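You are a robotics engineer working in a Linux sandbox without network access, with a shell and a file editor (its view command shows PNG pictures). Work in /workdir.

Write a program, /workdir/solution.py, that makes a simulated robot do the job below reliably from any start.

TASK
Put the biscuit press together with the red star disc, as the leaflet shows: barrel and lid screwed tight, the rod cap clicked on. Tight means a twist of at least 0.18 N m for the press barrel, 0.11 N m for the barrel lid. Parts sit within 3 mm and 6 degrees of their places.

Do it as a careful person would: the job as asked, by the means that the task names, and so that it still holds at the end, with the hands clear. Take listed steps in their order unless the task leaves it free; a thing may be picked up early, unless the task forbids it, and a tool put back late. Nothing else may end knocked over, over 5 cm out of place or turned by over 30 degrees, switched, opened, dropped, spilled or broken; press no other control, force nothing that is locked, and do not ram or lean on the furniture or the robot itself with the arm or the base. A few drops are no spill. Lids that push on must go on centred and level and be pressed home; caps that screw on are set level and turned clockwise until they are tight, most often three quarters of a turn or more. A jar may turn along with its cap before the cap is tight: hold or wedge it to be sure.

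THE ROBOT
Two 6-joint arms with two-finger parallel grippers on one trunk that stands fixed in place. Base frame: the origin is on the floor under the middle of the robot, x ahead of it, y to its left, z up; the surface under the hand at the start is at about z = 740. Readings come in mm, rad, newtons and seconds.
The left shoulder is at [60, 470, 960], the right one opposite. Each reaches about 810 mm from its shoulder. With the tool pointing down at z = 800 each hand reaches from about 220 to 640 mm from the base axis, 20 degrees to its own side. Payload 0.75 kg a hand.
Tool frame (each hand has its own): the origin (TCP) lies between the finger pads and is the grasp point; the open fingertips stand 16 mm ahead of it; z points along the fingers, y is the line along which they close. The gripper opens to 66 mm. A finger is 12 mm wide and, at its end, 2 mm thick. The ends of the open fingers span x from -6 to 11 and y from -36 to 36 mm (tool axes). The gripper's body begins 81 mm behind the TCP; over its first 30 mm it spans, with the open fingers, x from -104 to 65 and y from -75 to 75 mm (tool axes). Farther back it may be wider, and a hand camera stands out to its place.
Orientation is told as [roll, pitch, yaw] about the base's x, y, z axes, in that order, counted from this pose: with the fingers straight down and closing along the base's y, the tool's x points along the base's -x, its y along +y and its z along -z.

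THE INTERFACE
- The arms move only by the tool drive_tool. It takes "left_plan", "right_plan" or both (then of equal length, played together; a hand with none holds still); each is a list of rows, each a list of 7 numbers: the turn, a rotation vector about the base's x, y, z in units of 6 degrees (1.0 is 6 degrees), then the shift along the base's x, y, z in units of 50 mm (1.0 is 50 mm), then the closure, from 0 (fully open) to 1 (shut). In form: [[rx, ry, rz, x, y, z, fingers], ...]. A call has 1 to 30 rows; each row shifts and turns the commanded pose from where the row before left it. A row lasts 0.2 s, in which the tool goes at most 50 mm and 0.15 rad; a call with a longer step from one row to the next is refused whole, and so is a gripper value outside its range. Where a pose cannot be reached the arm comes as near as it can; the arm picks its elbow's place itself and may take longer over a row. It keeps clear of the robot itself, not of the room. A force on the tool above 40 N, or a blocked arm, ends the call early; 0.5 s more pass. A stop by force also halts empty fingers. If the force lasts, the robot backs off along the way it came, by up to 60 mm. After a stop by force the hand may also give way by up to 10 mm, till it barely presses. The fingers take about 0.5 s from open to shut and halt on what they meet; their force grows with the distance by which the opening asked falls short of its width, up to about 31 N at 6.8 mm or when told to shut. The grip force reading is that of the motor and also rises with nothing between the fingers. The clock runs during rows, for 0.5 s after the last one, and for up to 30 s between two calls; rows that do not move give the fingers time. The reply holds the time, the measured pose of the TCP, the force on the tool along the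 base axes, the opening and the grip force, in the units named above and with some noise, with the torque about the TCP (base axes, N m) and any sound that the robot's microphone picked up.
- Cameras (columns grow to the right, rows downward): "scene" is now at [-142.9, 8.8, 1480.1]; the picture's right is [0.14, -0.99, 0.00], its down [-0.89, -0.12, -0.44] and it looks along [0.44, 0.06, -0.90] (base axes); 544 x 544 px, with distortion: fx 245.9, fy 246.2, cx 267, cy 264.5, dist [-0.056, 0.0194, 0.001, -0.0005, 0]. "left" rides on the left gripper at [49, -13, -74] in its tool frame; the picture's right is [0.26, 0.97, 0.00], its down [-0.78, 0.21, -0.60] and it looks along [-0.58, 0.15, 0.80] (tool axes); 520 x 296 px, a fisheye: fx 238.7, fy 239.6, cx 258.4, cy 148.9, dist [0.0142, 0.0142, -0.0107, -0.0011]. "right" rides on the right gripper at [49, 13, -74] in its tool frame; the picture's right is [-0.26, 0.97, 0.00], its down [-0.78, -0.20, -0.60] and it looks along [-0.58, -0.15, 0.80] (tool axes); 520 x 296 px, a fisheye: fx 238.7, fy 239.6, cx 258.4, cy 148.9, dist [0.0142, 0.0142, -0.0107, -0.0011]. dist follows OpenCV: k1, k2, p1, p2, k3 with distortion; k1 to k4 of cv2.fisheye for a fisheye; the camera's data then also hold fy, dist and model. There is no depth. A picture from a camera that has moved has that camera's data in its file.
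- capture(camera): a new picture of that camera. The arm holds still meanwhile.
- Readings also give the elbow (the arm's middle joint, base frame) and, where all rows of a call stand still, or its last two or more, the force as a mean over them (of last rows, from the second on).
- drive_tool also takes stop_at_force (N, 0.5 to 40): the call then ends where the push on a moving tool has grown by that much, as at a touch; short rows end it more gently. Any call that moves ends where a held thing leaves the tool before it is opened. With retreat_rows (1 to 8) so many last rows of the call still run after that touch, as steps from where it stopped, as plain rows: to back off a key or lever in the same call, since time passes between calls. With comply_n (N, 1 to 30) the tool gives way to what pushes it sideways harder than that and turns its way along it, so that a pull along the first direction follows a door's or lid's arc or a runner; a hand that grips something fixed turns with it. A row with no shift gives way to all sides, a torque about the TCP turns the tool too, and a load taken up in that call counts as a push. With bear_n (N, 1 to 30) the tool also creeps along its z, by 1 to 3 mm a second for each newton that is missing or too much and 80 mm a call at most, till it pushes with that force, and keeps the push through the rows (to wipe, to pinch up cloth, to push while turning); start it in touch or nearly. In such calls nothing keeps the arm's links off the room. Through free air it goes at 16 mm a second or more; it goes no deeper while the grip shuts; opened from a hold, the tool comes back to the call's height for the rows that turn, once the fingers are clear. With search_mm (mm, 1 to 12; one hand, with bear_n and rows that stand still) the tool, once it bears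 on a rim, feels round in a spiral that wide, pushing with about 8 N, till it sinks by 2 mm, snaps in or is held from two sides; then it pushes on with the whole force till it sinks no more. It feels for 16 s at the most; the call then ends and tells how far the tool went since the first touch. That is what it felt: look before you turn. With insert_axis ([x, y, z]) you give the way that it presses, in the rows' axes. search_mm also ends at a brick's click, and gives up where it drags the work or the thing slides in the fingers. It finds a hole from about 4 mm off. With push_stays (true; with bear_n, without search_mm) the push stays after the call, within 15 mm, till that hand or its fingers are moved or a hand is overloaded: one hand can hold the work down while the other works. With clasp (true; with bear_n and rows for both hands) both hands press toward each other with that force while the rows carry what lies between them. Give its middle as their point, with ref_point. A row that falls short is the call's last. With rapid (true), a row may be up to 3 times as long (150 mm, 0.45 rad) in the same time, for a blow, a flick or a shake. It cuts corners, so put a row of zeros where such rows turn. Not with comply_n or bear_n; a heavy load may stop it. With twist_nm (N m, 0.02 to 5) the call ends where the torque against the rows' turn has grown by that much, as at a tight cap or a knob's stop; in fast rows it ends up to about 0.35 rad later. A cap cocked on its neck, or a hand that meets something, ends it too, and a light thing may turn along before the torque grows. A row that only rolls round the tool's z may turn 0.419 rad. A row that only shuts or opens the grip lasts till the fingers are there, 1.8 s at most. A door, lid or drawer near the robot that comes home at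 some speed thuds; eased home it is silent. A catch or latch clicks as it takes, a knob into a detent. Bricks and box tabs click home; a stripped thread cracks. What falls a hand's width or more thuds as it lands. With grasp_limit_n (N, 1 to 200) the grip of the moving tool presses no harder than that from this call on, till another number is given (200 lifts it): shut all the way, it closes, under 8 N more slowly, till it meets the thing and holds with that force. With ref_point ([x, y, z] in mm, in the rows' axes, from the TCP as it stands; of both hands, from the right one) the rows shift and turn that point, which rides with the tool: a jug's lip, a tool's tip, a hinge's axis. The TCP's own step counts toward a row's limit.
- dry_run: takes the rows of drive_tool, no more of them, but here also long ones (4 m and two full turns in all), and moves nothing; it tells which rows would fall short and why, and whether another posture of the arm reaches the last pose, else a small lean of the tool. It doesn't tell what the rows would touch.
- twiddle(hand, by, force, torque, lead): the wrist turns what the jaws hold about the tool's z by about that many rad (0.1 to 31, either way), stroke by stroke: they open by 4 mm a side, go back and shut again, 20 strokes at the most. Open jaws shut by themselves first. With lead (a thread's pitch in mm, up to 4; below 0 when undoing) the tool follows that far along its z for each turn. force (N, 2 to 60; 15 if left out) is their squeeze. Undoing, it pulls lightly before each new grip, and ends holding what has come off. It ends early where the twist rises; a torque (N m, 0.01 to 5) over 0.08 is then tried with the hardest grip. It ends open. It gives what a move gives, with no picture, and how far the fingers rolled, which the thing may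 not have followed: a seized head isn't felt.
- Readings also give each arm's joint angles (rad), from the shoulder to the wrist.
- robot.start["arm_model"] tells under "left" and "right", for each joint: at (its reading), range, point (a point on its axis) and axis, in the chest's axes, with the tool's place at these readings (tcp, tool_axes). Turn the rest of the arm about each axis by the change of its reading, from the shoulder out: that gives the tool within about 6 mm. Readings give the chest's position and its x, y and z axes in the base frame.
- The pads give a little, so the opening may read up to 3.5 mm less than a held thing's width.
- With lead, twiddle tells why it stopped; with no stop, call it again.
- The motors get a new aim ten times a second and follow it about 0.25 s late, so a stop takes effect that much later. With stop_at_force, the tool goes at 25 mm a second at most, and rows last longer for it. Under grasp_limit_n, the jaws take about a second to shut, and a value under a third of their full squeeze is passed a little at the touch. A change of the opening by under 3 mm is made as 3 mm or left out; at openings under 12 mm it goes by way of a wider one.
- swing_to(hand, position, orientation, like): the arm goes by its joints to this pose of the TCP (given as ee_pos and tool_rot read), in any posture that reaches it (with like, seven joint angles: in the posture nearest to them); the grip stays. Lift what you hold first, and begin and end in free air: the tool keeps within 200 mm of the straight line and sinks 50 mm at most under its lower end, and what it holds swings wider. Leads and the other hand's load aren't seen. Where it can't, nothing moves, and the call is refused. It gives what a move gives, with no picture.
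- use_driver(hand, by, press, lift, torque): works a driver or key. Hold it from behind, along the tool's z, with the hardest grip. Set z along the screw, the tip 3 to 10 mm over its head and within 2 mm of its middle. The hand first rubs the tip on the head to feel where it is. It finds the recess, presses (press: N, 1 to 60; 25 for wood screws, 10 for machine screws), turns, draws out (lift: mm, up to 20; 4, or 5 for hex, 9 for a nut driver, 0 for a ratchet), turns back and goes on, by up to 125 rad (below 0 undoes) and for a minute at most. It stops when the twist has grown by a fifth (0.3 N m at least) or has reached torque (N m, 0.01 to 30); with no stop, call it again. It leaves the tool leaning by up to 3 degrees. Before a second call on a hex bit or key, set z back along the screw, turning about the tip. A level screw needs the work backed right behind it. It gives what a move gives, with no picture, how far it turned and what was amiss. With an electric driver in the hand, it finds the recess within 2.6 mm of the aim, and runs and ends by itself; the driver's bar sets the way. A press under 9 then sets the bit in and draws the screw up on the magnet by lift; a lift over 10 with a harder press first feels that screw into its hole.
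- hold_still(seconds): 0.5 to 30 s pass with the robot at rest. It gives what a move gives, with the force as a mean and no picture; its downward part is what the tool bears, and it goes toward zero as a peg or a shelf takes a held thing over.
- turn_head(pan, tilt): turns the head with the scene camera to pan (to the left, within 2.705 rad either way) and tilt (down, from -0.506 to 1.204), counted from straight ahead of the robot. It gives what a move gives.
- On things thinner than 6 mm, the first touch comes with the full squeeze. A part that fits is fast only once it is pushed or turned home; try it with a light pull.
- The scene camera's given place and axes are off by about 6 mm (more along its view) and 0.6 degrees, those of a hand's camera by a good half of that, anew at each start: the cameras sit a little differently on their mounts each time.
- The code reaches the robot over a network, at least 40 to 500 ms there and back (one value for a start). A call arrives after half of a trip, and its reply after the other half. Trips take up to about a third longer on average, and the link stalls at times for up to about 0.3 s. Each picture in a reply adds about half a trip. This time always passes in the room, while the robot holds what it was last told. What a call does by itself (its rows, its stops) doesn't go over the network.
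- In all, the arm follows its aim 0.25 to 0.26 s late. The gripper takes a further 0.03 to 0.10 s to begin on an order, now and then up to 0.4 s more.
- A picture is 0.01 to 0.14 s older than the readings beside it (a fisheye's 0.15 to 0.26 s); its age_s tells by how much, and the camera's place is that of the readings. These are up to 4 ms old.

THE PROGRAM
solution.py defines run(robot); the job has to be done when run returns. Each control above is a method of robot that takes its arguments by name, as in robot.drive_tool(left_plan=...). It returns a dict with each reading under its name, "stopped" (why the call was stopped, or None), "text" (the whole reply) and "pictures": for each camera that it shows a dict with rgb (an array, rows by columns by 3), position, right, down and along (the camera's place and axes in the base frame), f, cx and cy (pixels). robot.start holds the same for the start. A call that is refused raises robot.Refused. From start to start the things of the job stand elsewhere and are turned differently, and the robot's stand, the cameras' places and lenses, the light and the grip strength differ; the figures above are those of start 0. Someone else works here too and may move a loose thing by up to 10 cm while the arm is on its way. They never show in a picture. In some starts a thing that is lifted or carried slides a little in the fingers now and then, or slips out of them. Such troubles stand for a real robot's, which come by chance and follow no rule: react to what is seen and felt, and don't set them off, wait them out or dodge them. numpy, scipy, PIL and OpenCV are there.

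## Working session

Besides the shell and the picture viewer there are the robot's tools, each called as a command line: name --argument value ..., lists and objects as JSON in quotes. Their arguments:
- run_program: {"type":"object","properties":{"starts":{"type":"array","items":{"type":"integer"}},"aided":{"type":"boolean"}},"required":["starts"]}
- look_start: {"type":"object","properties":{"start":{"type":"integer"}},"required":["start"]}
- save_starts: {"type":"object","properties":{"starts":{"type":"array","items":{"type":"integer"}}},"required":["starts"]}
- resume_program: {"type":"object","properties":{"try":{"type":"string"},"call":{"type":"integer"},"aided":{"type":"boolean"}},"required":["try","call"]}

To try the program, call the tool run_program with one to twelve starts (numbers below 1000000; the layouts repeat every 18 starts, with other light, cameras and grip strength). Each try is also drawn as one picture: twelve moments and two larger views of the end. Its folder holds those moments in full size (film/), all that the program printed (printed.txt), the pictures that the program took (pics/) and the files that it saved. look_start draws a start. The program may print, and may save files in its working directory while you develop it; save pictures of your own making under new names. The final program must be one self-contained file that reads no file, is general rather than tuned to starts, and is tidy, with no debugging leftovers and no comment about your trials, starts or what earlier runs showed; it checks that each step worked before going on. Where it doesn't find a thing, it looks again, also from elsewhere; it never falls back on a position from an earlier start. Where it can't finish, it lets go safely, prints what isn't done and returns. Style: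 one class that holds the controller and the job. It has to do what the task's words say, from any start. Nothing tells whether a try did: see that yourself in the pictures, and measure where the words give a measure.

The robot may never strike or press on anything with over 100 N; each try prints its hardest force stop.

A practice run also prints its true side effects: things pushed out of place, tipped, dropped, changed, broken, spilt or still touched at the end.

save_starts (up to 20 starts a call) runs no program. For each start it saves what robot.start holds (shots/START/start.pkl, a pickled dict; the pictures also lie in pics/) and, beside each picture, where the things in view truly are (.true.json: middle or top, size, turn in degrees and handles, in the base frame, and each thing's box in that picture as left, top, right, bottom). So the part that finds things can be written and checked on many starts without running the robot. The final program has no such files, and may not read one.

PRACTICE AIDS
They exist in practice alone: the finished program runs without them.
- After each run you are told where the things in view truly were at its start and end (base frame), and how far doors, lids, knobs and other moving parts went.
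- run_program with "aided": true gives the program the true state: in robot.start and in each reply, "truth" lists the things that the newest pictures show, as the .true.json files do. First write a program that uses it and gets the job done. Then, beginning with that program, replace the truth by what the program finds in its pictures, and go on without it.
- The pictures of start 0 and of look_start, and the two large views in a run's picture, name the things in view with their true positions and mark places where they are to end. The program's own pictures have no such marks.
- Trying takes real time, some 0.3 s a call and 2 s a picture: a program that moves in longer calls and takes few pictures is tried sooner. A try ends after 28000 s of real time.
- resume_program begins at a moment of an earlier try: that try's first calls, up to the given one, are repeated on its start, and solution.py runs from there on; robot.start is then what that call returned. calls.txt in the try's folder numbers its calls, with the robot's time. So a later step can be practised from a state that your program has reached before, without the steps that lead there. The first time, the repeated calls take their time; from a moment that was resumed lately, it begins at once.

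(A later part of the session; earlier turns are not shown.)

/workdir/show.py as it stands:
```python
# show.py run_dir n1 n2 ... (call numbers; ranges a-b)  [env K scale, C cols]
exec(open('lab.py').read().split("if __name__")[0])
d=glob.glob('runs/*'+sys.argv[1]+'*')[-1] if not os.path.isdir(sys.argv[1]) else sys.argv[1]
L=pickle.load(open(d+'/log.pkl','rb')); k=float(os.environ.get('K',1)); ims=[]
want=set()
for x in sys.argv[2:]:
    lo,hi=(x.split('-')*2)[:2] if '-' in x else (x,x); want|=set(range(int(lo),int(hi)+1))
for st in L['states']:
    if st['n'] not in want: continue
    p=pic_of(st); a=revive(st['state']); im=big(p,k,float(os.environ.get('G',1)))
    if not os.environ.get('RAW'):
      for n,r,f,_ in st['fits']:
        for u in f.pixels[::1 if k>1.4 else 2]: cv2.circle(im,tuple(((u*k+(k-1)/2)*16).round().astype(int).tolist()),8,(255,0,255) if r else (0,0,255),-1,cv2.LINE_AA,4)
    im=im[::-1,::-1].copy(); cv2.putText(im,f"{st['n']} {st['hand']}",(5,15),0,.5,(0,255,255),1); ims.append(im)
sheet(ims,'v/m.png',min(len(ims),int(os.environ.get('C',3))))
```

run_program --starts '[80,85,86,74,76,78,77,82,83,84,87,89]' --aided true

```text
start 80: the program ran to its end; ended at 1766 s after 729 calls; force stops 0; side effects: press grip on the floor; picture: runs/020_start80/film.png
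truly, at the start (base frame, mm): biscuit press foot ring middle [345.0, 47.0, 760.0], turned -9.0 degrees; red star disc middle [299.0, 244.0, 760.0], turned -87.0 degrees; piston middle [394.0, 224.0, 767.0], turned 64.0 degrees; plunger rod middle [418.0, -262.0, 827.0], turned -91.0 degrees; wooden palm grip middle [431.0, -311.0, 760.0], turned 84.0 degrees; press barrel middle [444.0, 345.0, 773.0], turned -136.0 degrees; barrel lid middle [453.0, 23.0, 750.0], turned -157.0 degrees; rod cap middle [379.0, -82.0, 750.0], turned 15.0 degrees; yellow round disc middle [303.0, 180.0, 760.0], turned -87.0 degrees; parts board middle [363.0, -206.0, 759.0], turned -91.0 degrees; parts board middle [359.0, 248.0, 748.0], turned -87.0 degrees; blue flower disc middle [296.0, 309.0, 760.0], turned -87.0 degrees; leaflet middle [611.0, 8.0, 873.0], turned -91.0 degrees
truly, at the end (base frame, mm): biscuit press foot ring middle [300.0, -18.0, 760.0], turned 158.0 degrees; plunger rod middle [300.0, -18.0, 861.0], turned 100.0 degrees; wooden palm grip middle [1056.0, -1583.0, 25.0], turned 111.0 degrees; press barrel middle [300.0, -18.0, 818.0], turned 70.0 degrees; barrel lid middle [300.0, -18.0, 866.0], turned -74.0 degrees; rod cap middle [379.0, -82.0, 750.0], turned 15.0 degrees; blue flower disc middle [296.0, 309.0, 760.0], turned -87.0 degrees; parts board middle [359.0, 248.0, 748.0], turned -87.0 degrees; yellow round disc middle [303.0, 180.0, 760.0], turned -87.0 degrees; parts board middle [363.0, -206.0, 759.0], turned -91.0 degrees
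solution.py:938: RuntimeWarning: Mean of empty slice.
  if (free[whole > 0].mean() < 0.75 or ground[around].mean() < 0.33
  ret = ret.dtype.type(ret / rcount)
  ret = ret.dtype.type(ret / rcount)
solution.py:939: RuntimeWarning: Mean of empty slice.
  or (own * free)[patch].mean() < mark.share or name == "cap" and own[around].mean() > 0.25):
solution.py:947: RuntimeWarning: invalid value encountered in scalar divide
  explained = (edges * grown(drawn, 1)).sum() / edges.sum()
Stopped because the grip can't be found. Not done: put on the grip, click on the cap.

start 85: the program ran to its end; ended at 1349 s after 576 calls; force stops 0; side effects: none; picture: runs/020_start85/film.png
truly, at the start (base frame, mm): biscuit press foot ring middle [397.0, -24.0, 760.0], turned 106.0 degrees; red star disc middle [340.0, 240.0, 760.0], turned -90.0 degrees; piston middle [519.0, 297.0, 765.0], turned -81.0 degrees; plunger rod middle [455.0, -255.0, 827.0], turned -90.0 degrees; wooden palm grip middle [390.0, -280.0, 760.0], turned -83.0 degrees; press barrel middle [426.0, 346.0, 772.0], turned 45.0 degrees; barrel lid middle [460.0, -189.0, 758.0], turned 66.0 degrees; rod cap middle [277.0, -278.0, 750.0], turned 80.0 degrees; yellow round disc middle [340.0, 175.0, 760.0], turned -90.0 degrees; parts board middle [400.0, 240.0, 748.0], turned -90.0 degrees; blue flower disc middle [340.0, 305.0, 760.0], turned -90.0 degrees; parts board middle [400.0, -200.0, 759.0], turned -90.0 degrees; leaflet middle [661.0, -11.0, 873.0], turned -86.0 degrees
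truly, at the end (base frame, mm): biscuit press foot ring middle [302.0, -10.0, 760.0], turned 76.0 degrees; plunger rod middle [302.0, -10.0, 861.0], turned 23.0 degrees; wooden palm grip middle [302.0, -10.0, 919.0], turned -158.0 degrees; press barrel middle [302.0, -10.0, 818.0], turned 90.0 degrees; barrel lid middle [302.0, -10.0, 866.0], turned 64.0 degrees; rod cap middle [302.0, -10.0, 939.0], turned 106.0 degrees; blue flower disc middle [340.0, 305.0, 760.0], turned -90.0 degrees; yellow round disc middle [340.0, 175.0, 760.0], turned -90.0 degrees; parts board middle [400.0, 240.0, 748.0], turned -90.0 degrees; parts board middle [400.0, -200.0, 759.0], turned -90.0 degrees

start 86: the program ran to its end; ended at 1491 s after 636 calls; force stops 0; side effects: none; picture: runs/020_start86/film.png
truly, at the start (base frame, mm): biscuit press foot ring middle [371.0, 60.0, 760.0], turned 166.0 degrees; red star disc middle [330.0, 255.0, 760.0], turned -83.0 degrees; piston middle [428.0, 244.0, 767.0], turned 110.0 degrees; plunger rod middle [455.0, -255.0, 827.0], turned -90.0 degrees; wooden palm grip middle [373.0, -86.0, 757.0], turned -21.0 degrees; press barrel middle [462.0, 344.0, 773.0], turned -158.0 degrees; barrel lid middle [482.0, -175.0, 758.0], turned 101.0 degrees; rod cap middle [418.0, -299.0, 756.0], turned -77.0 degrees; yellow round disc middle [338.0, 190.0, 760.0], turned -83.0 degrees; parts board middle [390.0, 262.0, 748.0], turned -83.0 degrees; blue flower disc middle [322.0, 319.0, 760.0], turned -83.0 degrees; parts board middle [400.0, -200.0, 759.0], turned -90.0 degrees; leaflet middle [653.0, 51.0, 873.0], turned -87.0 degrees
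truly, at the end (base frame, mm): biscuit press foot ring middle [312.0, 14.0, 760.0], turned 17.0 degrees; plunger rod middle [312.0, 14.0, 861.0], turned 84.0 degrees; wooden palm grip middle [312.0, 14.0, 919.0], turned 125.0 degrees; press barrel middle [312.0, 14.0, 818.0], turned 82.0 degrees; barrel lid middle [312.0, 14.0, 866.0], turned -126.0 degrees; rod cap middle [312.0, 14.0, 939.0], turned 57.0 degrees; blue flower disc middle [322.0, 319.0, 760.0], turned -83.0 degrees; yellow round disc middle [338.0, 190.0, 760.0], turned -83.0 degrees; parts board middle [390.0, 262.0, 748.0], turned -83.0 degrees; parts board middle [400.0, -200.0, 759.0], turned -90.0 degrees
solution.py:938: RuntimeWarning: Mean of empty slice.
  if (free[whole > 0].mean() < 0.75 or ground[around].mean() < 0.33
  ret = ret.dtype.type(ret / rcount)
  ret = ret.dtype.type(ret / rcount)
solution.py:939: RuntimeWarning: Mean of empty slice.
  or (own * free)[patch].mean() < mark.share or name == "cap" and own[around].mean() > 0.25):

start 74: the program ran to its end; ended at 1155 s after 554 calls; force stops 0; side effects: none; picture: runs/020_start74/film.png
truly, at the start (base frame, mm): biscuit press foot ring middle [497.0, -42.0, 760.0], turned 72.0 degrees; red star disc middle [424.0, 191.0, 760.0], turned -88.0 degrees; piston middle [603.0, 271.0, 764.0], turned 69.0 degrees; plunger rod middle [561.0, -321.0, 827.0], turned -92.0 degrees; wooden palm grip middle [468.0, -296.0, 760.0], turned 174.0 degrees; press barrel middle [495.0, 268.0, 773.0], turned 70.0 degrees; barrel lid middle [586.0, -173.0, 758.0], turned -45.0 degrees; rod cap middle [481.0, -147.0, 752.0], turned -177.0 degrees; yellow round disc middle [427.0, 126.0, 760.0], turned -88.0 degrees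; blue flower disc middle [422.0, 256.0, 760.0], turned -88.0 degrees; parts board middle [484.0, 193.0, 748.0], turned -88.0 degrees; parts board middle [509.0, -264.0, 759.0], turned -92.0 degrees
truly, at the end (base frame, mm): biscuit press foot ring middle [362.0, 17.0, 760.0], turned -114.0 degrees; plunger rod middle [362.0, 17.0, 861.0], turned -60.0 degrees; wooden palm grip middle [362.0, 17.0, 919.0], turned 83.0 degrees; press barrel middle [362.0, 17.0, 818.0], turned 67.0 degrees; barrel lid middle [362.0, 17.0, 866.0], turned 75.0 degrees; rod cap middle [362.0, 17.0, 939.0], turned -179.0 degrees; blue flower disc middle [422.0, 256.0, 760.0], turned -88.0 degrees; yellow round disc middle [427.0, 126.0, 760.0], turned -88.0 degrees; parts board middle [509.0, -264.0, 759.0], turned -92.0 degrees; parts board middle [484.0, 193.0, 748.0], turned -88.0 degrees

start 76: the program ran to its end; ended at 1217 s after 562 calls; force stops 0; side effects: none; picture: runs/020_start76/film.png
truly, at the start (base frame, mm): biscuit press foot ring middle [422.0, 60.0, 760.0], turned -114.0 degrees; red star disc middle [390.0, 240.0, 760.0], turned -90.0 degrees; piston middle [559.0, 355.0, 764.0], turned 72.0 degrees; plunger rod middle [505.0, -255.0, 827.0], turned -90.0 degrees; wooden palm grip middle [356.0, -315.0, 757.0], turned -124.0 degrees; press barrel middle [534.0, 263.0, 773.0], turned -17.0 degrees; barrel lid middle [520.0, -60.0, 750.0], turned 45.0 degrees; rod cap middle [417.0, -304.0, 756.0], turned 32.0 degrees; parts board middle [450.0, -200.0, 759.0], turned -90.0 degrees; yellow round disc middle [390.0, 175.0, 760.0], turned -90.0 degrees; blue flower disc middle [390.0, 305.0, 760.0], turned -90.0 degrees; parts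 board middle [450.0, 240.0, 748.0], turned -90.0 degrees; leaflet middle [710.0, -78.0, 873.0], turned -93.0 degrees
truly, at the end (base frame, mm): biscuit press foot ring middle [297.0, -22.0, 760.0], turned 39.0 degrees; plunger rod middle [297.0, -22.0, 861.0], turned -179.0 degrees; wooden palm grip middle [297.0, -22.0, 919.0], turned -142.0 degrees; press barrel middle [297.0, -22.0, 818.0], turned 103.0 degrees; barrel lid middle [297.0, -22.0, 866.0], turned 175.0 degrees; rod cap middle [297.0, -22.0, 939.0], turned 128.0 degrees; blue flower disc middle [390.0, 305.0, 760.0], turned -90.0 degrees; yellow round disc middle [390.0, 175.0, 760.0], turned -90.0 degrees; parts board middle [450.0, 240.0, 748.0], turned -90.0 degrees; parts board middle [450.0, -200.0, 759.0], turned -90.0 degrees

start 78: the program ran to its end; ended at 1153 s after 526 calls; force stops 0; side effects: none; picture: runs/020_start78/film.png
truly, at the start (base frame, mm): biscuit press foot ring middle [370.0, -43.0, 760.0], turned -34.0 degrees; red star disc middle [340.0, 190.0, 760.0], turned -90.0 degrees; piston middle [439.0, 254.0, 767.0], turned -166.0 degrees; plunger rod middle [469.0, -306.0, 827.0], turned -86.0 degrees; wooden palm grip middle [318.0, -304.0, 760.0], turned 102.0 degrees; press barrel middle [584.0, 149.0, 765.0], turned -168.0 degrees; barrel lid middle [490.0, 24.0, 750.0], turned -124.0 degrees; rod cap middle [411.0, -351.0, 756.0], turned 148.0 degrees; parts board middle [410.0, -255.0, 759.0], turned -86.0 degrees; yellow round disc middle [340.0, 125.0, 760.0], turned -90.0 degrees; parts board middle [400.0, 190.0, 748.0], turned -90.0 degrees; blue flower disc middle [340.0, 255.0, 760.0], turned -90.0 degrees; leaflet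 middle [654.0, -123.0, 873.0], turned -90.0 degrees
truly, at the end (base frame, mm): biscuit press foot ring middle [296.0, 32.0, 760.0], turned -106.0 degrees; plunger rod middle [296.0, 32.0, 861.0], turned 5.0 degrees; wooden palm grip middle [297.0, 32.0, 919.0], turned 11.0 degrees; press barrel middle [296.0, 32.0, 818.0], turned -118.0 degrees; barrel lid middle [296.0, 32.0, 866.0], turned -51.0 degrees; rod cap middle [296.0, 32.0, 939.0], turned 148.0 degrees; blue flower disc middle [340.0, 255.0, 760.0], turned -90.0 degrees; parts board middle [410.0, -255.0, 759.0], turned -86.0 degrees; parts board middle [400.0, 190.0, 748.0], turned -90.0 degrees; yellow round disc middle [340.0, 125.0, 760.0], turned -90.0 degrees

start 77: the program ran to its end; ended at 1401 s after 579 calls; force stops 0; side effects: none; picture: runs/020_start77/film.png
truly, at the start (base frame, mm): biscuit press foot ring middle [434.0, 28.0, 760.0], turned -135.0 degrees; red star disc middle [390.0, 240.0, 760.0], turned -90.0 degrees; piston middle [495.0, 195.0, 767.0], turned -90.0 degrees; plunger rod middle [505.0, -255.0, 827.0], turned -90.0 degrees; wooden palm grip middle [442.0, -240.0, 760.0], turned 10.0 degrees; press barrel middle [523.0, 311.0, 773.0], turned 73.0 degrees; barrel lid middle [534.0, -126.0, 758.0], turned 95.0 degrees; rod cap middle [370.0, -242.0, 756.0], turned -122.0 degrees; yellow round disc middle [390.0, 175.0, 760.0], turned -90.0 degrees; blue flower disc middle [390.0, 305.0, 760.0], turned -90.0 degrees; parts board middle [450.0, 240.0, 748.0], turned -90.0 degrees; parts board middle [450.0, -200.0, 759.0], turned -90.0 degrees
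truly, at the end (base frame, mm): biscuit press foot ring middle [298.0, -24.0, 760.0], turned 73.0 degrees; plunger rod middle [298.0, -24.0, 861.0], turned -172.0 degrees; wooden palm grip middle [298.0, -24.0, 919.0], turned 28.0 degrees; press barrel middle [298.0, -24.0, 818.0], turned 81.0 degrees; barrel lid middle [298.0, -24.0, 866.0], turned -133.0 degrees; rod cap middle [298.0, -24.0, 939.0], turned -2.0 degrees; blue flower disc middle [390.0, 305.0, 760.0], turned -90.0 degrees; yellow round disc middle [390.0, 175.0, 760.0], turned -90.0 degrees; parts board middle [450.0, 240.0, 748.0], turned -90.0 degrees; parts board middle [450.0, -200.0, 759.0], turned -90.0 degrees

start 82: the program ran to its end; ended at 1191 s after 536 calls; force stops 0; side effects: none; picture: runs/020_start82/film.png
truly, at the start (base frame, mm): biscuit press foot ring middle [514.0, 40.0, 760.0], turned -178.0 degrees; red star disc middle [398.0, 251.0, 760.0], turned -85.0 degrees; piston middle [576.0, 298.0, 764.0], turned 121.0 degrees; plunger rod middle [505.0, -255.0, 827.0], turned -90.0 degrees; wooden palm grip middle [570.0, -230.0, 757.0], turned 92.0 degrees; press barrel middle [557.0, 177.0, 774.0], turned 157.0 degrees; barrel lid middle [552.0, -132.0, 758.0], turned 100.0 degrees; rod cap middle [480.0, -194.0, 756.0], turned -164.0 degrees; yellow round disc middle [404.0, 187.0, 760.0], turned -85.0 degrees; blue flower disc middle [393.0, 316.0, 760.0], turned -85.0 degrees; parts board middle [458.0, 256.0, 748.0], turned -85.0 degrees; parts board middle [450.0, -200.0, 759.0], turned -90.0 degrees; leaflet middle [710.0, 20.0, 873.0], turned -90.0 degrees
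truly, at the end (base frame, mm): biscuit press foot ring middle [296.0, -24.0, 760.0], turned 30.0 degrees; plunger rod middle [296.0, -24.0, 861.0], turned 171.0 degrees; wooden palm grip middle [296.0, -24.0, 919.0], turned 170.0 degrees; press barrel middle [296.0, -24.0, 818.0], turned 129.0 degrees; barrel lid middle [296.0, -24.0, 866.0], turned -128.0 degrees; rod cap middle [296.0, -24.0, 939.0], turned -104.0 degrees; blue flower disc middle [393.0, 316.0, 760.0], turned -85.0 degrees; yellow round disc middle [404.0, 187.0, 760.0], turned -85.0 degrees; parts board middle [458.0, 256.0, 748.0], turned -85.0 degrees; parts board middle [450.0, -200.0, 759.0], turned -90.0 degrees

start 83: the program ran to its end; ended at 1272 s after 581 calls; force stops 0; side effects: none; picture: runs/020_start83/film.png
truly, at the start (base frame, mm): biscuit press foot ring middle [380.0, 38.0, 760.0], turned 47.0 degrees; red star disc middle [290.0, 240.0, 760.0], turned -90.0 degrees; piston middle [395.0, 195.0, 767.0], turned -90.0 degrees; plunger rod middle [409.0, -259.0, 827.0], turned -94.0 degrees; wooden palm grip middle [309.0, -265.0, 760.0], turned -49.0 degrees; press barrel middle [432.0, 327.0, 774.0], turned -175.0 degrees; barrel lid middle [423.0, -115.0, 758.0], turned 69.0 degrees; rod cap middle [265.0, -203.0, 756.0], turned 44.0 degrees; parts board middle [357.0, -200.0, 759.0], turned -94.0 degrees; yellow round disc middle [290.0, 175.0, 760.0], turned -90.0 degrees; parts board middle [350.0, 240.0, 748.0], turned -90.0 degrees; leaflet middle [606.0, -51.0, 873.0], turned -86.0 degrees; blue flower disc middle [290.0, 305.0, 760.0], turned -90.0 degrees
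truly, at the end (base frame, mm): biscuit press foot ring middle [293.0, -32.0, 760.0], turned -166.0 degrees; plunger rod middle [293.0, -32.0, 861.0], turned 114.0 degrees; wooden palm grip middle [293.0, -32.0, 919.0], turned -82.0 degrees; press barrel middle [293.0, -32.0, 818.0], turned 76.0 degrees; barrel lid middle [293.0, -32.0, 866.0], turned -71.0 degrees; rod cap middle [293.0, -32.0, 939.0], turned -60.0 degrees; blue flower disc middle [290.0, 305.0, 760.0], turned -90.0 degrees; parts board middle [350.0, 240.0, 748.0], turned -90.0 degrees; yellow round disc middle [290.0, 175.0, 760.0], turned -90.0 degrees; parts board middle [357.0, -200.0, 759.0], turned -94.0 degrees
solution.py:938: RuntimeWarning: Mean of empty slice.
  if (free[whole > 0].mean() < 0.75 or ground[around].mean() < 0.33
  ret = ret.dtype.type(ret / rcount)
  ret = ret.dtype.type(ret / rcount)
solution.py:939: RuntimeWarning: Mean of empty slice.
  or (own * free)[patch].mean() < mark.share or name == "cap" and own[around].mean() > 0.25):
solution.py:947: RuntimeWarning: invalid value encountered in scalar divide
  explained = (edges * grown(drawn, 1)).sum() / edges.sum()

start 84: the program ran to its end; ended at 1237 s after 551 calls; force stops 0; side effects: none; picture: runs/020_start84/film.png
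truly, at the start (base frame, mm): biscuit press foot ring middle [319.0, 87.0, 760.0], turned 72.0 degrees; red star disc middle [299.0, 293.0, 760.0], turned -87.0 degrees; piston middle [462.0, 384.0, 767.0], turned 87.0 degrees; plunger rod middle [400.0, -210.0, 827.0], turned -89.0 degrees; wooden palm grip middle [359.0, -243.0, 760.0], turned 179.0 degrees; press barrel middle [386.0, 281.0, 773.0], turned 4.0 degrees; barrel lid middle [434.0, -80.0, 758.0], turned -62.0 degrees; rod cap middle [321.0, -154.0, 756.0], turned -174.0 degrees; yellow round disc middle [303.0, 228.0, 760.0], turned -87.0 degrees; parts board middle [359.0, 296.0, 748.0], turned -87.0 degrees; parts board middle [344.0, -156.0, 759.0], turned -89.0 degrees; blue flower disc middle [295.0, 358.0, 760.0], turned -87.0 degrees; leaflet middle [592.0, 44.0, 873.0], turned -90.0 degrees
truly, at the end (base frame, mm): biscuit press foot ring middle [305.0, 39.0, 760.0], turned -122.0 degrees; plunger rod middle [305.0, 39.0, 861.0], turned 129.0 degrees; wooden palm grip middle [305.0, 39.0, 919.0], turned 156.0 degrees; press barrel middle [305.0, 39.0, 818.0], turned -139.0 degrees; barrel lid middle [305.0, 39.0, 866.0], turned 122.0 degrees; rod cap middle [305.0, 39.0, 939.0], turned -129.0 degrees; blue flower disc middle [295.0, 358.0, 760.0], turned -87.0 degrees; yellow round disc middle [303.0, 228.0, 760.0], turned -87.0 degrees; parts board middle [359.0, 296.0, 748.0], turned -87.0 degrees; parts board middle [344.0, -156.0, 759.0], turned -89.0 degrees
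solution.py:938: RuntimeWarning: Mean of empty slice.
  if (free[whole > 0].mean() < 0.75 or ground[around].mean() < 0.33
  ret = ret.dtype.type(ret / rcount)
  ret = ret.dtype.type(ret / rcount)
solution.py:939: RuntimeWarning: Mean of empty slice.
  or (own * free)[patch].mean() < mark.share or name == "cap" and own[around].mean() > 0.25):

start 87: the program ran to its end; ended at 2049 s after 930 calls; force stops 0; side effects: none; picture: runs/020_start87/film.png
truly, at the start (base frame, mm): biscuit press foot ring middle [400.0, 8.0, 760.0], turned -15.0 degrees; red star disc middle [343.0, 195.0, 760.0], turned -91.0 degrees; piston middle [491.0, 310.0, 764.0], turned -25.0 degrees; plunger rod middle [455.0, -305.0, 827.0], turned -90.0 degrees; wooden palm grip middle [323.0, -180.0, 760.0], turned 61.0 degrees; press barrel middle [502.0, 203.0, 773.0], turned -114.0 degrees; barrel lid middle [496.0, -121.0, 754.0], turned -15.0 degrees; rod cap middle [412.0, -339.0, 756.0], turned -68.0 degrees; yellow round disc middle [341.0, 130.0, 760.0], turned -91.0 degrees; parts board middle [400.0, -250.0, 759.0], turned -90.0 degrees; blue flower disc middle [344.0, 260.0, 760.0], turned -91.0 degrees; parts board middle [403.0, 193.0, 748.0], turned -91.0 degrees; leaflet middle [660.0, -30.0, 873.0], turned -90.0 degrees
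truly, at the end (base frame, mm): biscuit press foot ring middle [296.0, -13.0, 760.0], turned 160.0 degrees; plunger rod middle [296.0, -13.0, 861.0], turned 117.0 degrees; wooden palm grip middle [296.0, -13.0, 919.0], turned 49.0 degrees; press barrel middle [296.0, -13.0, 818.0], turned 64.0 degrees; barrel lid middle [296.0, -13.0, 866.0], turned 108.0 degrees; rod cap middle [296.0, -13.0, 939.0], turned -84.0 degrees; blue flower disc middle [344.0, 259.0, 760.0], turned -91.0 degrees; parts board middle [400.0, -250.0, 759.0], turned -90.0 degrees; parts board middle [403.0, 193.0, 748.0], turned -91.0 degrees; yellow round disc middle [341.0, 130.0, 760.0], turned -91.0 degrees

start 89: the program ran to its end; ended at 1283 s after 599 calls; force stops 0; side effects: none; picture: runs/020_start89/film.png
truly, at the start (base frame, mm): biscuit press foot ring middle [373.0, 42.0, 760.0], turned 136.0 degrees; red star disc middle [340.0, 240.0, 760.0], turned -90.0 degrees; piston middle [522.0, 324.0, 764.0], turned 107.0 degrees; plunger rod middle [466.0, -248.0, 827.0], turned -83.0 degrees; wooden palm grip middle [340.0, -132.0, 760.0], turned -47.0 degrees; press barrel middle [424.0, 199.0, 773.0], turned 25.0 degrees; barrel lid middle [482.0, -148.0, 758.0], turned -144.0 degrees; rod cap middle [413.0, -238.0, 756.0], turned -146.0 degrees; parts board middle [400.0, 240.0, 748.0], turned -90.0 degrees; blue flower disc middle [340.0, 305.0, 760.0], turned -90.0 degrees; yellow round disc middle [340.0, 175.0, 760.0], turned -90.0 degrees; parts board middle [405.0, -200.0, 759.0], turned -83.0 degrees; leaflet middle [661.0, -14.0, 873.0], turned -96.0 degrees
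truly, at the end (base frame, mm): biscuit press foot ring middle [298.0, 9.0, 760.0], turned -53.0 degrees; plunger rod middle [298.0, 9.0, 861.0], turned 3.0 degrees; wooden palm grip middle [298.0, 10.0, 919.0], turned -125.0 degrees; press barrel middle [298.0, 9.0, 818.0], turned 68.0 degrees; barrel lid middle [298.0, 9.0, 866.0], turned -41.0 degrees; rod cap middle [298.0, 9.0, 939.0], turned -87.0 degrees; blue flower disc middle [340.0, 305.0, 760.0], turned -90.0 degrees; yellow round disc middle [340.0, 175.0, 760.0], turned -90.0 degrees; parts board middle [400.0, 240.0, 748.0], turned -90.0 degrees; parts board middle [405.0, -200.0, 759.0], turned -83.0 degrees
```

```bash
cd /workdir; cp -r src old/src_020; for s in 80 85 86 74 76 78 77 82 83 84 87 89; do echo "== $s"; grep -E 'SETBACK|RESTAGE|FIND|STOPPED|real| star ' runs/020_start$s/log.txt | cut -c1-170; done
```

```text
== 80
#73 t156 star 1.02
#73 t156 FIND barrel
  #458 drive_tool STOPPED stopped in row 29 (right hand): the held thing left the tool; the commanded pose is now the measured one | time: 969.5 left_ee_pos: [254.7, 364.
#458 t970 SETBACK fit_grip the right arm was stopped on its way
#461 t974 SETBACK fit_grip the grip isn't between the fingers
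#461 t974 FIND grip
#507 t1117 SETBACK fit_grip the grip can't be found
#507 t1117 FIND grip
#551 t1246 SETBACK fit_grip the grip can't be found
#551 t1246 FIND grip
#595 t1374 SETBACK fit_grip the grip can't be found
#595 t1374 FIND grip
#639 t1503 SETBACK fit_grip the grip can't be found
#639 t1503 FIND grip
#683 t1630 SETBACK fit_grip the grip can't be found
#683 t1630 FIND grip
#727 t1759 SETBACK fit_grip the grip can't be found
real 2825 cpu 306 pics 211 errors {'left': [0.3, -0.1, 0.1, -2.0, -1.3, 5.4], 'right': [-0.9, -0.1, -0.0, 0.6, 1.8, 0.2]}
== 85
#100 t276 star 1.03
#514 t1161 FIND cap
#525 t1207 SETBACK fit_cap the cap isn't where it was seen
#525 t1207 FIND cap
real 2407 cpu 213 pics 136 errors {'left': [0.8, -0.1, 0.3, -2.8, -0.6, 1.0], 'right': [-0.9, -0.3, 0.4, 1.3, 0.9, -1.7]}
== 86
#82 t204 star 1.01
#211 t516 SETBACK fit_piston the piston isn't where it was seen
#211 t516 FIND piston
#320 t768 SETBACK fit_rod the rod doesn't sit right
#505 t1182 RESTAGE grip
real 2621 cpu 166 pics 141 errors {'left': [1.0, 0.2, -0.0, -1.6, 1.5, 3.3], 'right': [0.1, -0.2, 0.2, 0.7, -0.3, 2.7]}
== 74
#99 t206 star 1.01
real 2101 cpu 119 pics 116 errors {'left': [0.7, -0.1, 0.2, -0.5, 0.1, -1.2], 'right': [-0.0, -0.3, 0.1, 1.2, -1.6, 4.8]}
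== 76
#81 t188 star 1.03
real 2224 cpu 134 pics 125 errors {'left': [-1.1, 0.3, -0.3, 4.7, 0.4, -2.7], 'right': [0.6, 0.1, -0.4, -0.0, -1.7, 0.9]}
== 78
#86 t179 star 1.02
real 2184 cpu 117 pics 119 errors {'left': [-0.2, 0.3, -0.3, -1.1, -1.5, -2.8], 'right': [1.0, 0.3, 0.3, -3.7, -0.7, -0.8]}
== 77
  #31 drive_tool STOPPED stopped in row 1 (left hand): the held thing left the tool; the commanded pose is now the measured one | time: 86.9 left_ee_pos: [432.0, 19.7, 80
#31 t87 SETBACK fit_disc the left arm was stopped on its way
#34 t93 SETBACK fit_disc the ring isn't between the fingers
#34 t93 FIND ring
#105 t251 star 1.01
  #474 drive_tool STOPPED stopped in row 9 (right hand): the held thing left the tool; the commanded pose is now the measured one | time: 1149.1 left_ee_pos: [254.5, 364.
#474 t1149 SETBACK fit_grip the right arm was stopped on its way
#477 t1155 SETBACK fit_grip the grip isn't between the fingers
#477 t1155 FIND grip
real 2459 cpu 135 pics 123 errors {'left': [1.7, 0.0, -0.3, -3.4, 2.0, 1.5], 'right': [1.0, -0.0, 0.1, -1.8, -0.9, -1.4]}
== 82
#16 t45 SETBACK fit_disc the ring isn't where it was seen
#16 t45 FIND ring
#77 t166 star 1.01
real 2200 cpu 113 pics 117 errors {'left': [-1.3, 0.1, -0.1, 3.4, -0.8, -2.2], 'right': [-1.0, 0.2, -0.6, 2.1, 1.0, 0.6]}
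== 83
#74 t168 SETBACK fit_disc the disc doesn't sit right
#93 t208 SETBACK fit_disc the disc isn't between the fingers
#95 t208 star 1.49
#117 t251 SETBACK fit_disc the disc stands aslant in the ring
#119 t251 star 1.01
real 2287 cpu 126 pics 128 errors {'left': [-0.7, 0.5, -0.3, 3.6, 1.7, 1.5], 'right': [1.9, 0.5, -0.7, -2.0, -1.3, 2.3]}
== 84
#70 t151 star 1.02
real 2206 cpu 118 pics 121 errors {'left': [0.5, 0.4, -0.4, 1.0, 0.6, 2.9], 'right': [-1.8, -0.6, 0.1, 5.4, -1.0, 0.2]}
== 87
#77 t180 SETBACK fit_disc the disc doesn't sit right
#91 t216 SETBACK fit_disc the disc isn't between the fingers
#111 t260 SETBACK fit_disc the disc isn't between the fingers
#113 t260 star 1.27
#138 t311 SETBACK fit_disc the disc stands aslant in the ring
#140 t311 star 1.19
#266 t580 SETBACK fit_barrel the barrel doesn't go in
#372 t796 SETBACK fit_barrel the barrel doesn't go in
#476 t1001 SETBACK fit_barrel the barrel doesn't go in
#710 t1559 SETBACK fit_lid the lid isn't where it was seen
#710 t1559 FIND lid
real 3619 cpu 208 pics 246 errors {'left': [-0.3, 0.8, -1.1, 2.3, 2.4, 0.2], 'right': [0.8, 0.4, -0.9, -0.3, -0.1, 3.1]}
== 89
#108 t216 star 1.02
real 2321 cpu 121 pics 138 errors {'left': [0.5, -0.3, 0.1, -1.7, -0.3, -3.1], 'right': [-0.5, 0.0, -0.4, 0.6, 1.4, -0.1]}
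```

```bash
cd /workdir && cat lg.sh; ./lg.sh 020_start80 fit_lid fit_grip | head -50 | cut -c1-200
```

```text
#!/bin/bash
# lg.sh run from to : log between checkpoints, shortened
sed -n "/CHECKPOINT $2/,/CHECKPOINT ${3:-nothing}/p" runs/*$1*/log.txt | sed "s/, ('ring', \[/ R[/; s/\.0,/,/g; s/\.0\]/]/g; s/'//g" | grep -v ' est ' | cut -c1-${W:-170}
#444 t934 CHECKPOINT fit_lid
#444 t934 plan grip right cost 0.5 lean -12 h 14 w 66.0 [ 0.3  0.4  1.8  0.2  0.9 -2.4]
#449 t951 r grip 0.45/296 d1.4,5.1 s3
#451 t954 r grip 0.45/375 d0.5,1.2 s1
#453 t956 grip grip at [ 0.  -0.5  1.2] axis [-11.6   0.7 -56.1]
#454 t957    width 41.4 29.2
#455 t960 r grip 0.50/416 d0.8,0.7 s1
#456 t960 r grip 0.49/358 d1.2,0.8 s1
  #458 drive_tool STOPPED stopped in row 29 (right hand): the held thing left the tool; the commanded pose is now the measured one | time: 969.5 left_ee_pos: [254.7, 364.
  #458 SOUND heard: thud
#458 t970 SETBACK fit_grip the right arm was stopped on its way
  #459 SOUND heard: thud
#461 t974 SETBACK fit_grip the grip isnt between the fingers
#461 t974 FIND grip
#466 t992 r leaflet 0.60/74 d0,0.0 s0
#469 t1007 r leaflet 0.73/79 d0,0.0 s0
#472 t1016 r leaflet 0.59/15 d0,0.0 s0
#474 t1022 l leaflet 0.81/55 d0,0.0 s0
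#476 t1027 r leaflet 0.52/55 d0,0.0 s0
#478 t1030 l leaflet 0.66/162 d0,0.0 s0
#481 t1040 r leaflet 0.55/159 d0,0.0 s0
#484 t1052 l leaflet 0.81/78 d0,0.0 s0
#486 t1058 r leaflet 0.82/78 d0,0.0 s0
#488 t1064 l leaflet 0.83/54 d0,0.0 s0
#490 t1069 r leaflet 0.79/59 d0,0.0 s0
#493 t1080 l leaflet 0.67/180 d0,0.0 s0
#495 t1084 r leaflet 0.67/178 d0,0.0 s0
#502 t1107 l leaflet 0.80/49 d0,0.0 s0
#504 t1113 r leaflet 0.79/51 d0,0.0 s0
#506 t1117 l leaflet 0.70/75 d0,0.0 s0
#507 t1117 r leaflet 0.63/70 d0,0.0 s0
#507 t1117 SETBACK fit_grip the grip cant be found
#507 t1117 FIND grip
#511 t1133 r leaflet 0.60/74 d0,0.0 s0
#514 t1149 r leaflet 0.79/79 d0,0.0 s0
#516 t1154 r leaflet 0.59/15 d0,0.0 s0
#518 t1160 l leaflet 0.81/57 d0,0.0 s0
#520 t1164 r leaflet 0.52/54 d0,0.0 s0
#522 t1167 l leaflet 0.70/161 d0,0.0 s0
#525 t1176 r leaflet 0.60/158 d0,0.0 s0
#528 t1188 l leaflet 0.83/78 d0,0.0 s0
#530 t1192 r leaflet 0.79/78 d0,0.0 s0
#532 t1198 l leaflet 0.83/55 d0,0.0 s0
#534 t1202 r leaflet 0.77/60 d0,0.0 s0
#537 t1212 l leaflet 0.73/178 d0,0.0 s0
#539 t1217 r leaflet 0.71/180 d0,0.0 s0
#546 t1237 l leaflet 0.80/49 d0,0.0 s0
#548 t1243 r leaflet 0.80/50 d0,0.0 s0
#550 t1246 l leaflet 0.72/77 d0,0.0 s0
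#551 t1246 r leaflet 0.55/69 d0,0.0 s0
```

```bash
cd /workdir && for n in ring disc barrel piston rod lid grip cap; do echo -n "$n: "; for s in 80 85 86 74 76 78 77 82 83 84 87 89; do grep -A1 " grip $n at" runs/020_start$s/log.txt | grep width | awk '{printf "%s/%s ", $4, $5}'; echo -n "| "; done; echo; done; K=1.4 C=2 python3 show.py 020_start80 449-456
```

```text
ring: 54.2/28.9 | 53.7/30.1 | 54.5/33.0 | 54.4/29.8 | 53.3/22.2 | 54.2/32.9 | 53.8/25.9 54.0/26.1 | 54.0/27.2 | 53.9/30.0 | 53.8/29.8 | 53.4/26.2 | 54.5/25.0 | 
disc: 43.5/28.7 | 43.2/29.7 | 44.1/32.8 | 43.2/29.3 | 43.2/21.9 | 43.0/32.9 | 43.2/26.1 | 43.6/26.9 | 43.1/29.4 9.9/0.0 | 44.1/30.4 | 43.2/25.7 64.6/0.0 10.0/0.1 | 43.2/25.0 | 
barrel: 50.4/29.3 | 49.8/30.1 | 50.2/32.9 | 50.2/29.9 | 49.7/21.7 | 50.0/32.8 | 48.7/26.4 | 50.0/26.5 | 48.9/30.3 | 48.8/30.3 | 50.3/26.2 | 50.0/25.3 | 
piston: 20.6/29.3 | 20.7/30.1 | 20.5/33.5 | 20.6/30.3 | 20.0/21.8 | 21.0/33.3 | 20.2/26.3 | 20.4/27.0 | 20.0/30.4 | 20.3/29.8 | 20.5/25.7 | 20.3/24.5 | 
rod: 6.1/29.0 | 6.0/29.9 | 6.1/32.9 6.1/32.6 | 6.0/30.0 | 6.0/21.9 | 5.9/33.0 | 6.0/26.3 | 6.0/26.8 | 5.7/30.3 | 5.9/29.8 | 5.9/26.2 | 6.1/24.9 | 
lid: 53.8/28.9 | 54.0/30.1 | 53.6/33.0 | 54.2/29.9 | 54.1/22.1 | 53.5/33.3 | 53.5/25.6 | 53.6/27.5 | 54.0/29.4 | 53.8/29.7 | 54.0/26.1 | 54.0/25.4 | 
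grip: 41.4/29.2 | 44.7/29.6 | 44.8/32.8 41.6/33.0 | 41.6/30.2 | 43.9/22.6 | 41.6/33.0 | 44.4/25.9 44.4/25.9 | 41.6/27.2 | 43.7/30.0 | 44.9/29.9 | 42.1/26.4 | 41.9/25.1 | 
cap: | 18.9/29.8 | 18.6/32.9 | 18.6/30.1 | 17.9/21.9 | 18.5/33.0 | 18.7/25.9 | 18.8/26.7 | 19.0/29.7 | 18.7/29.8 | 18.6/26.0 | 18.7/25.4 | 
```

View /workdir/v/m.png

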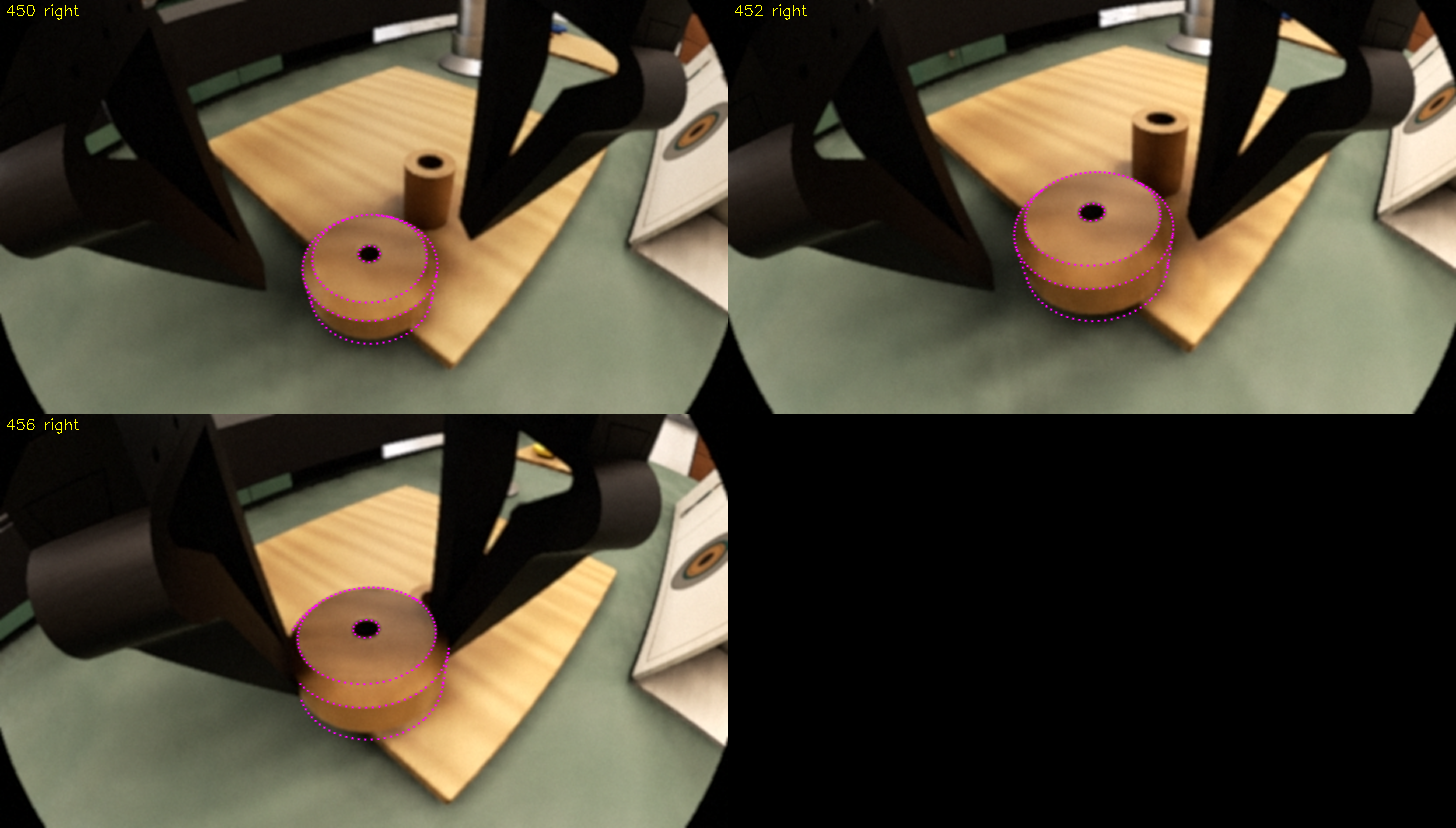

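```bash
cd /workdir && ./lg.sh 020_start83 survey fit_disc | sed -n '12,60p'; echo ======; ./lg.sh 020_start87 survey fit_disc | sed -n '14,80p'
```

```text
#35 t81 plan disc left cost 0.3 lean 0 h 5.2 w 66.0 [-0.8  0.2  2.2 -0.   0.7 -0. ]
#39 t92 l disc 0.69/133 d3,5.8 s6
#42 t96 l disc 0.63/165 d1.1,1.4 s1
#45 t100 grip disc at [ 0.6 -0.2  0.3] axis [ -0.4  -0.1 -57.3]
#46 t102    width 43.1 29.4
#47 t104 l disc 0.60/180 d0.7,0.7 s1
#48 t104 l disc 0.64/139 d1.1,2.1 s4
#54 t128 r ring 0.48/348 d6.3,0.5 s2 | disc 0.58/46 d4.3,1.6 s2
#59 t147 r ring 0.48/335 d2.8,0.9 s1 | disc 0.58/39 d2.8,1.1 s2
#60 t147 l ring 0.48/305 d3.2,0.4 s5 | disc 0.62/139 d1.5,1.8 s4
#60 t147 miss [-8.  -1.2 12.1] 0.38
#64 t154 r ring 0.50/303 d1.5,0.7 s7 | disc 0.62/34 d1.2,0.4 s1
#65 t154 l ring 0.50/461 d1.9,0.7 s3 | disc 0.59/138 d0.8,0.4 s3
#65 t154 miss [0.1 0.1 0.7] 0.61
#66 t157 sank disc 40 [ 0.7  0.  38.3] [0, -0.5, 1] [(disc, [310, -9, 783], 1, -105.0) R[310, -8, 760], 0, -13.0)]
#73 t168 l ring 0.69/498 d1.2,0.5 s1 | disc 0.69/164 d0,0.0 s10
#74 t168 r ring 0.56/306 d0.2,0.5 s1 | disc! 0.61/71 d9.1,1.3 s37
#74 t168 confirm disc 20 [-2.  -1.  40.5] 1.61
#74 t168 SETBACK fit_disc the disc doesnt sit right
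#74 t168 plan disc left cost 0.5 lean 0 h 5.2 w 66.0 [-1.1  0.7  1.2 -0.1  1.2 -0.3]
#79 t185 l ring 0.67/428 d1,0.7 s1 | disc 0.63/178 d2.3,0.4 s19
#82 t190 l ring 0.69/507 d1.2,0.5 s1 | disc 0.70/222 d3.6,1.8 s26
#89 t200 grip disc at [-0.2  0.2 -0.7] axis [  0.1  -0.  -57.3]
#93 t208    width 9.9 0.0
#93 t208 l ring 0.63/535 d0.4,0.2 s1 | disc 0.85/178 d3.2,1.5 s16
#93 t208 SETBACK fit_disc the disc isnt between the fingers
#94 t208 l ring 0.57/549 d0.7,0.6 s2 | disc 0.61/120 d0,0.0 s0
#95 t208 star 1.49
#95 t208 plan ring left cost 0.0 lean 0 h 44 w 26 [-1.1  0.8  1.1 -0.1  1.2 -0.3]
#99 t215 l ring 0.69/509 d0.6,0.5 s1
#102 t219 l ring 0.68/593 d0.6,0.2 s1
#117 t251 l ring 0.57/524 d0.2,0.2 s0
#117 t251 SETBACK fit_disc the disc stands aslant in the ring
#118 t251 l ring 0.62/465 d1.6,0.5 s1 | disc 0.62/71 d0,0.0 s5
#119 t251 star 1.01
#119 t251 CHECKPOINT fit_disc
======
#40 t100 l disc 0.67/184 d0.8,1.5 s1
#44 t106 grip disc at [-0.1 -0.2  0.9] axis [  0.4   0.1 -57.3]
#45 t108    width 43.2 25.7
#46 t110 l disc 0.64/203 d0.5,0.6 s3
#47 t110 l disc 0.68/154 d0.6,1.4 s2
#52 t130 r ring 0.54/366 d5.9,0.5 s1 | disc 0.46/46 d3.2,0.6 s2
#57 t148 r ring 0.53/448 d7.2,0.5 s3 | disc 0.67/62 d3.5,1.1 s2
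#58 t148 l ring 0.54/391 d2.8,0.2 s4 | disc 0.74/154 d1.4,0.1 s2
#58 t148 miss [-4.5  0.6 12.4] 0.54
#61 t154 r ring 0.55/372 d1.4,1.0 s2 | disc 0.64/59 d1.4,1.0 s17
#62 t154 l ring 0.40/413 d1.1,0.3 s8 | disc 0.70/154 d0.9,0.5 s10
#62 t154 miss [ 0.8 -0.4  1.4] 0.3
#66 t163 sank disc 40 [-1.3  0.8 37.5] [-1.7, 4.3, -0.4] [(disc, [312, -3, 782], 1, -106.0) R[313, -4, 760], 0, -45.0)]
#76 t180 l ring 0.73/486 d1.3,0.1 s1 | disc 0.65/175 d0,0.0 s9
#77 t180 r ring 0.60/376 d2,0.9 s6 | disc 0.40/93 d6.2,5.2 s27
#77 t180 confirm disc 20 [-0.4 -0.  34.9] 2.61
#77 t180 SETBACK fit_disc the disc doesnt sit right
#77 t180 plan disc left cost 0.5 lean 0 h 5.2 w 66.0 [-1.1  0.7  1.2 -0.1  1.1 -0. ]
#83 t203 l ring 0.76/464 d0.4,0.3 s0 | disc 0.49/151 d2.8,4.6 s75
#86 t208 l ring 0.67/638 d0.4,0.2 s0 | disc 0.54/164 d0.9,2.6 s12
#87 t208 grip disc at [ 0.2  0.5 -0.7] axis [ -0.8  -0.1 -57.3]
#91 t216    width 64.6 0.0
#91 t216 l ring 0.54/685 d0.4,0.2 s1 | disc 0.49/226 d0.4,1.9 s4
#91 t216 SETBACK fit_disc the disc isnt between the fingers
#92 t216 l ring 0.59/623 d0.4,0.1 s1 | disc 0.58/179 d0,0.0 s22
#92 t216 plan disc right cost 0.5 lean 0 h 5.2 w 66.0 [ 1.1  0.8  1.1 -0.1  1.3 -0.2]
#96 t235 r ring 0.57/448 d2.6,0.3 s2 | disc 0.66/157 d3.9,4.8 s72
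#98 t238 r ring 0.66/464 d0.3,0.3 s0 | disc 0.66/160 d0.9,2.1 s13
#107 t253 grip disc at [-0.4  0.1 -0.1] axis [  1.1   0.1 -57.3]
#111 t260    width 10.0 0.1
#111 t260 r ring 0.57/510 d0.2,0.2 s0 | disc 0.62/178 d1.1,2.6 s23
#111 t260 SETBACK fit_disc the disc isnt between the fingers
#112 t260 r ring 0.61/487 d1.2,0.2 s3 | disc 0.64/113 d0,0.0 s0
#113 t260 star 1.27
#113 t260 plan ring right cost 0.0 lean 0 h 44 w 26 [ 1.1  0.7  1.1  0.   1.3 -0.3]
#117 t269 r ring 0.69/470 d0.2,0.2 s0
#120 t273 r ring 0.61/586 d0.3,0.2 s0
#138 t311 r ring 0.58/504 d0.3,0.2 s1
#138 t311 SETBACK fit_disc the disc stands aslant in the ring
#139 t311 r ring 0.76/468 d0.7,0.5 s1 | disc 0.63/160 d0,0.0 s0
#140 t311 star 1.19
#140 t311 CHECKPOINT fit_disc
```

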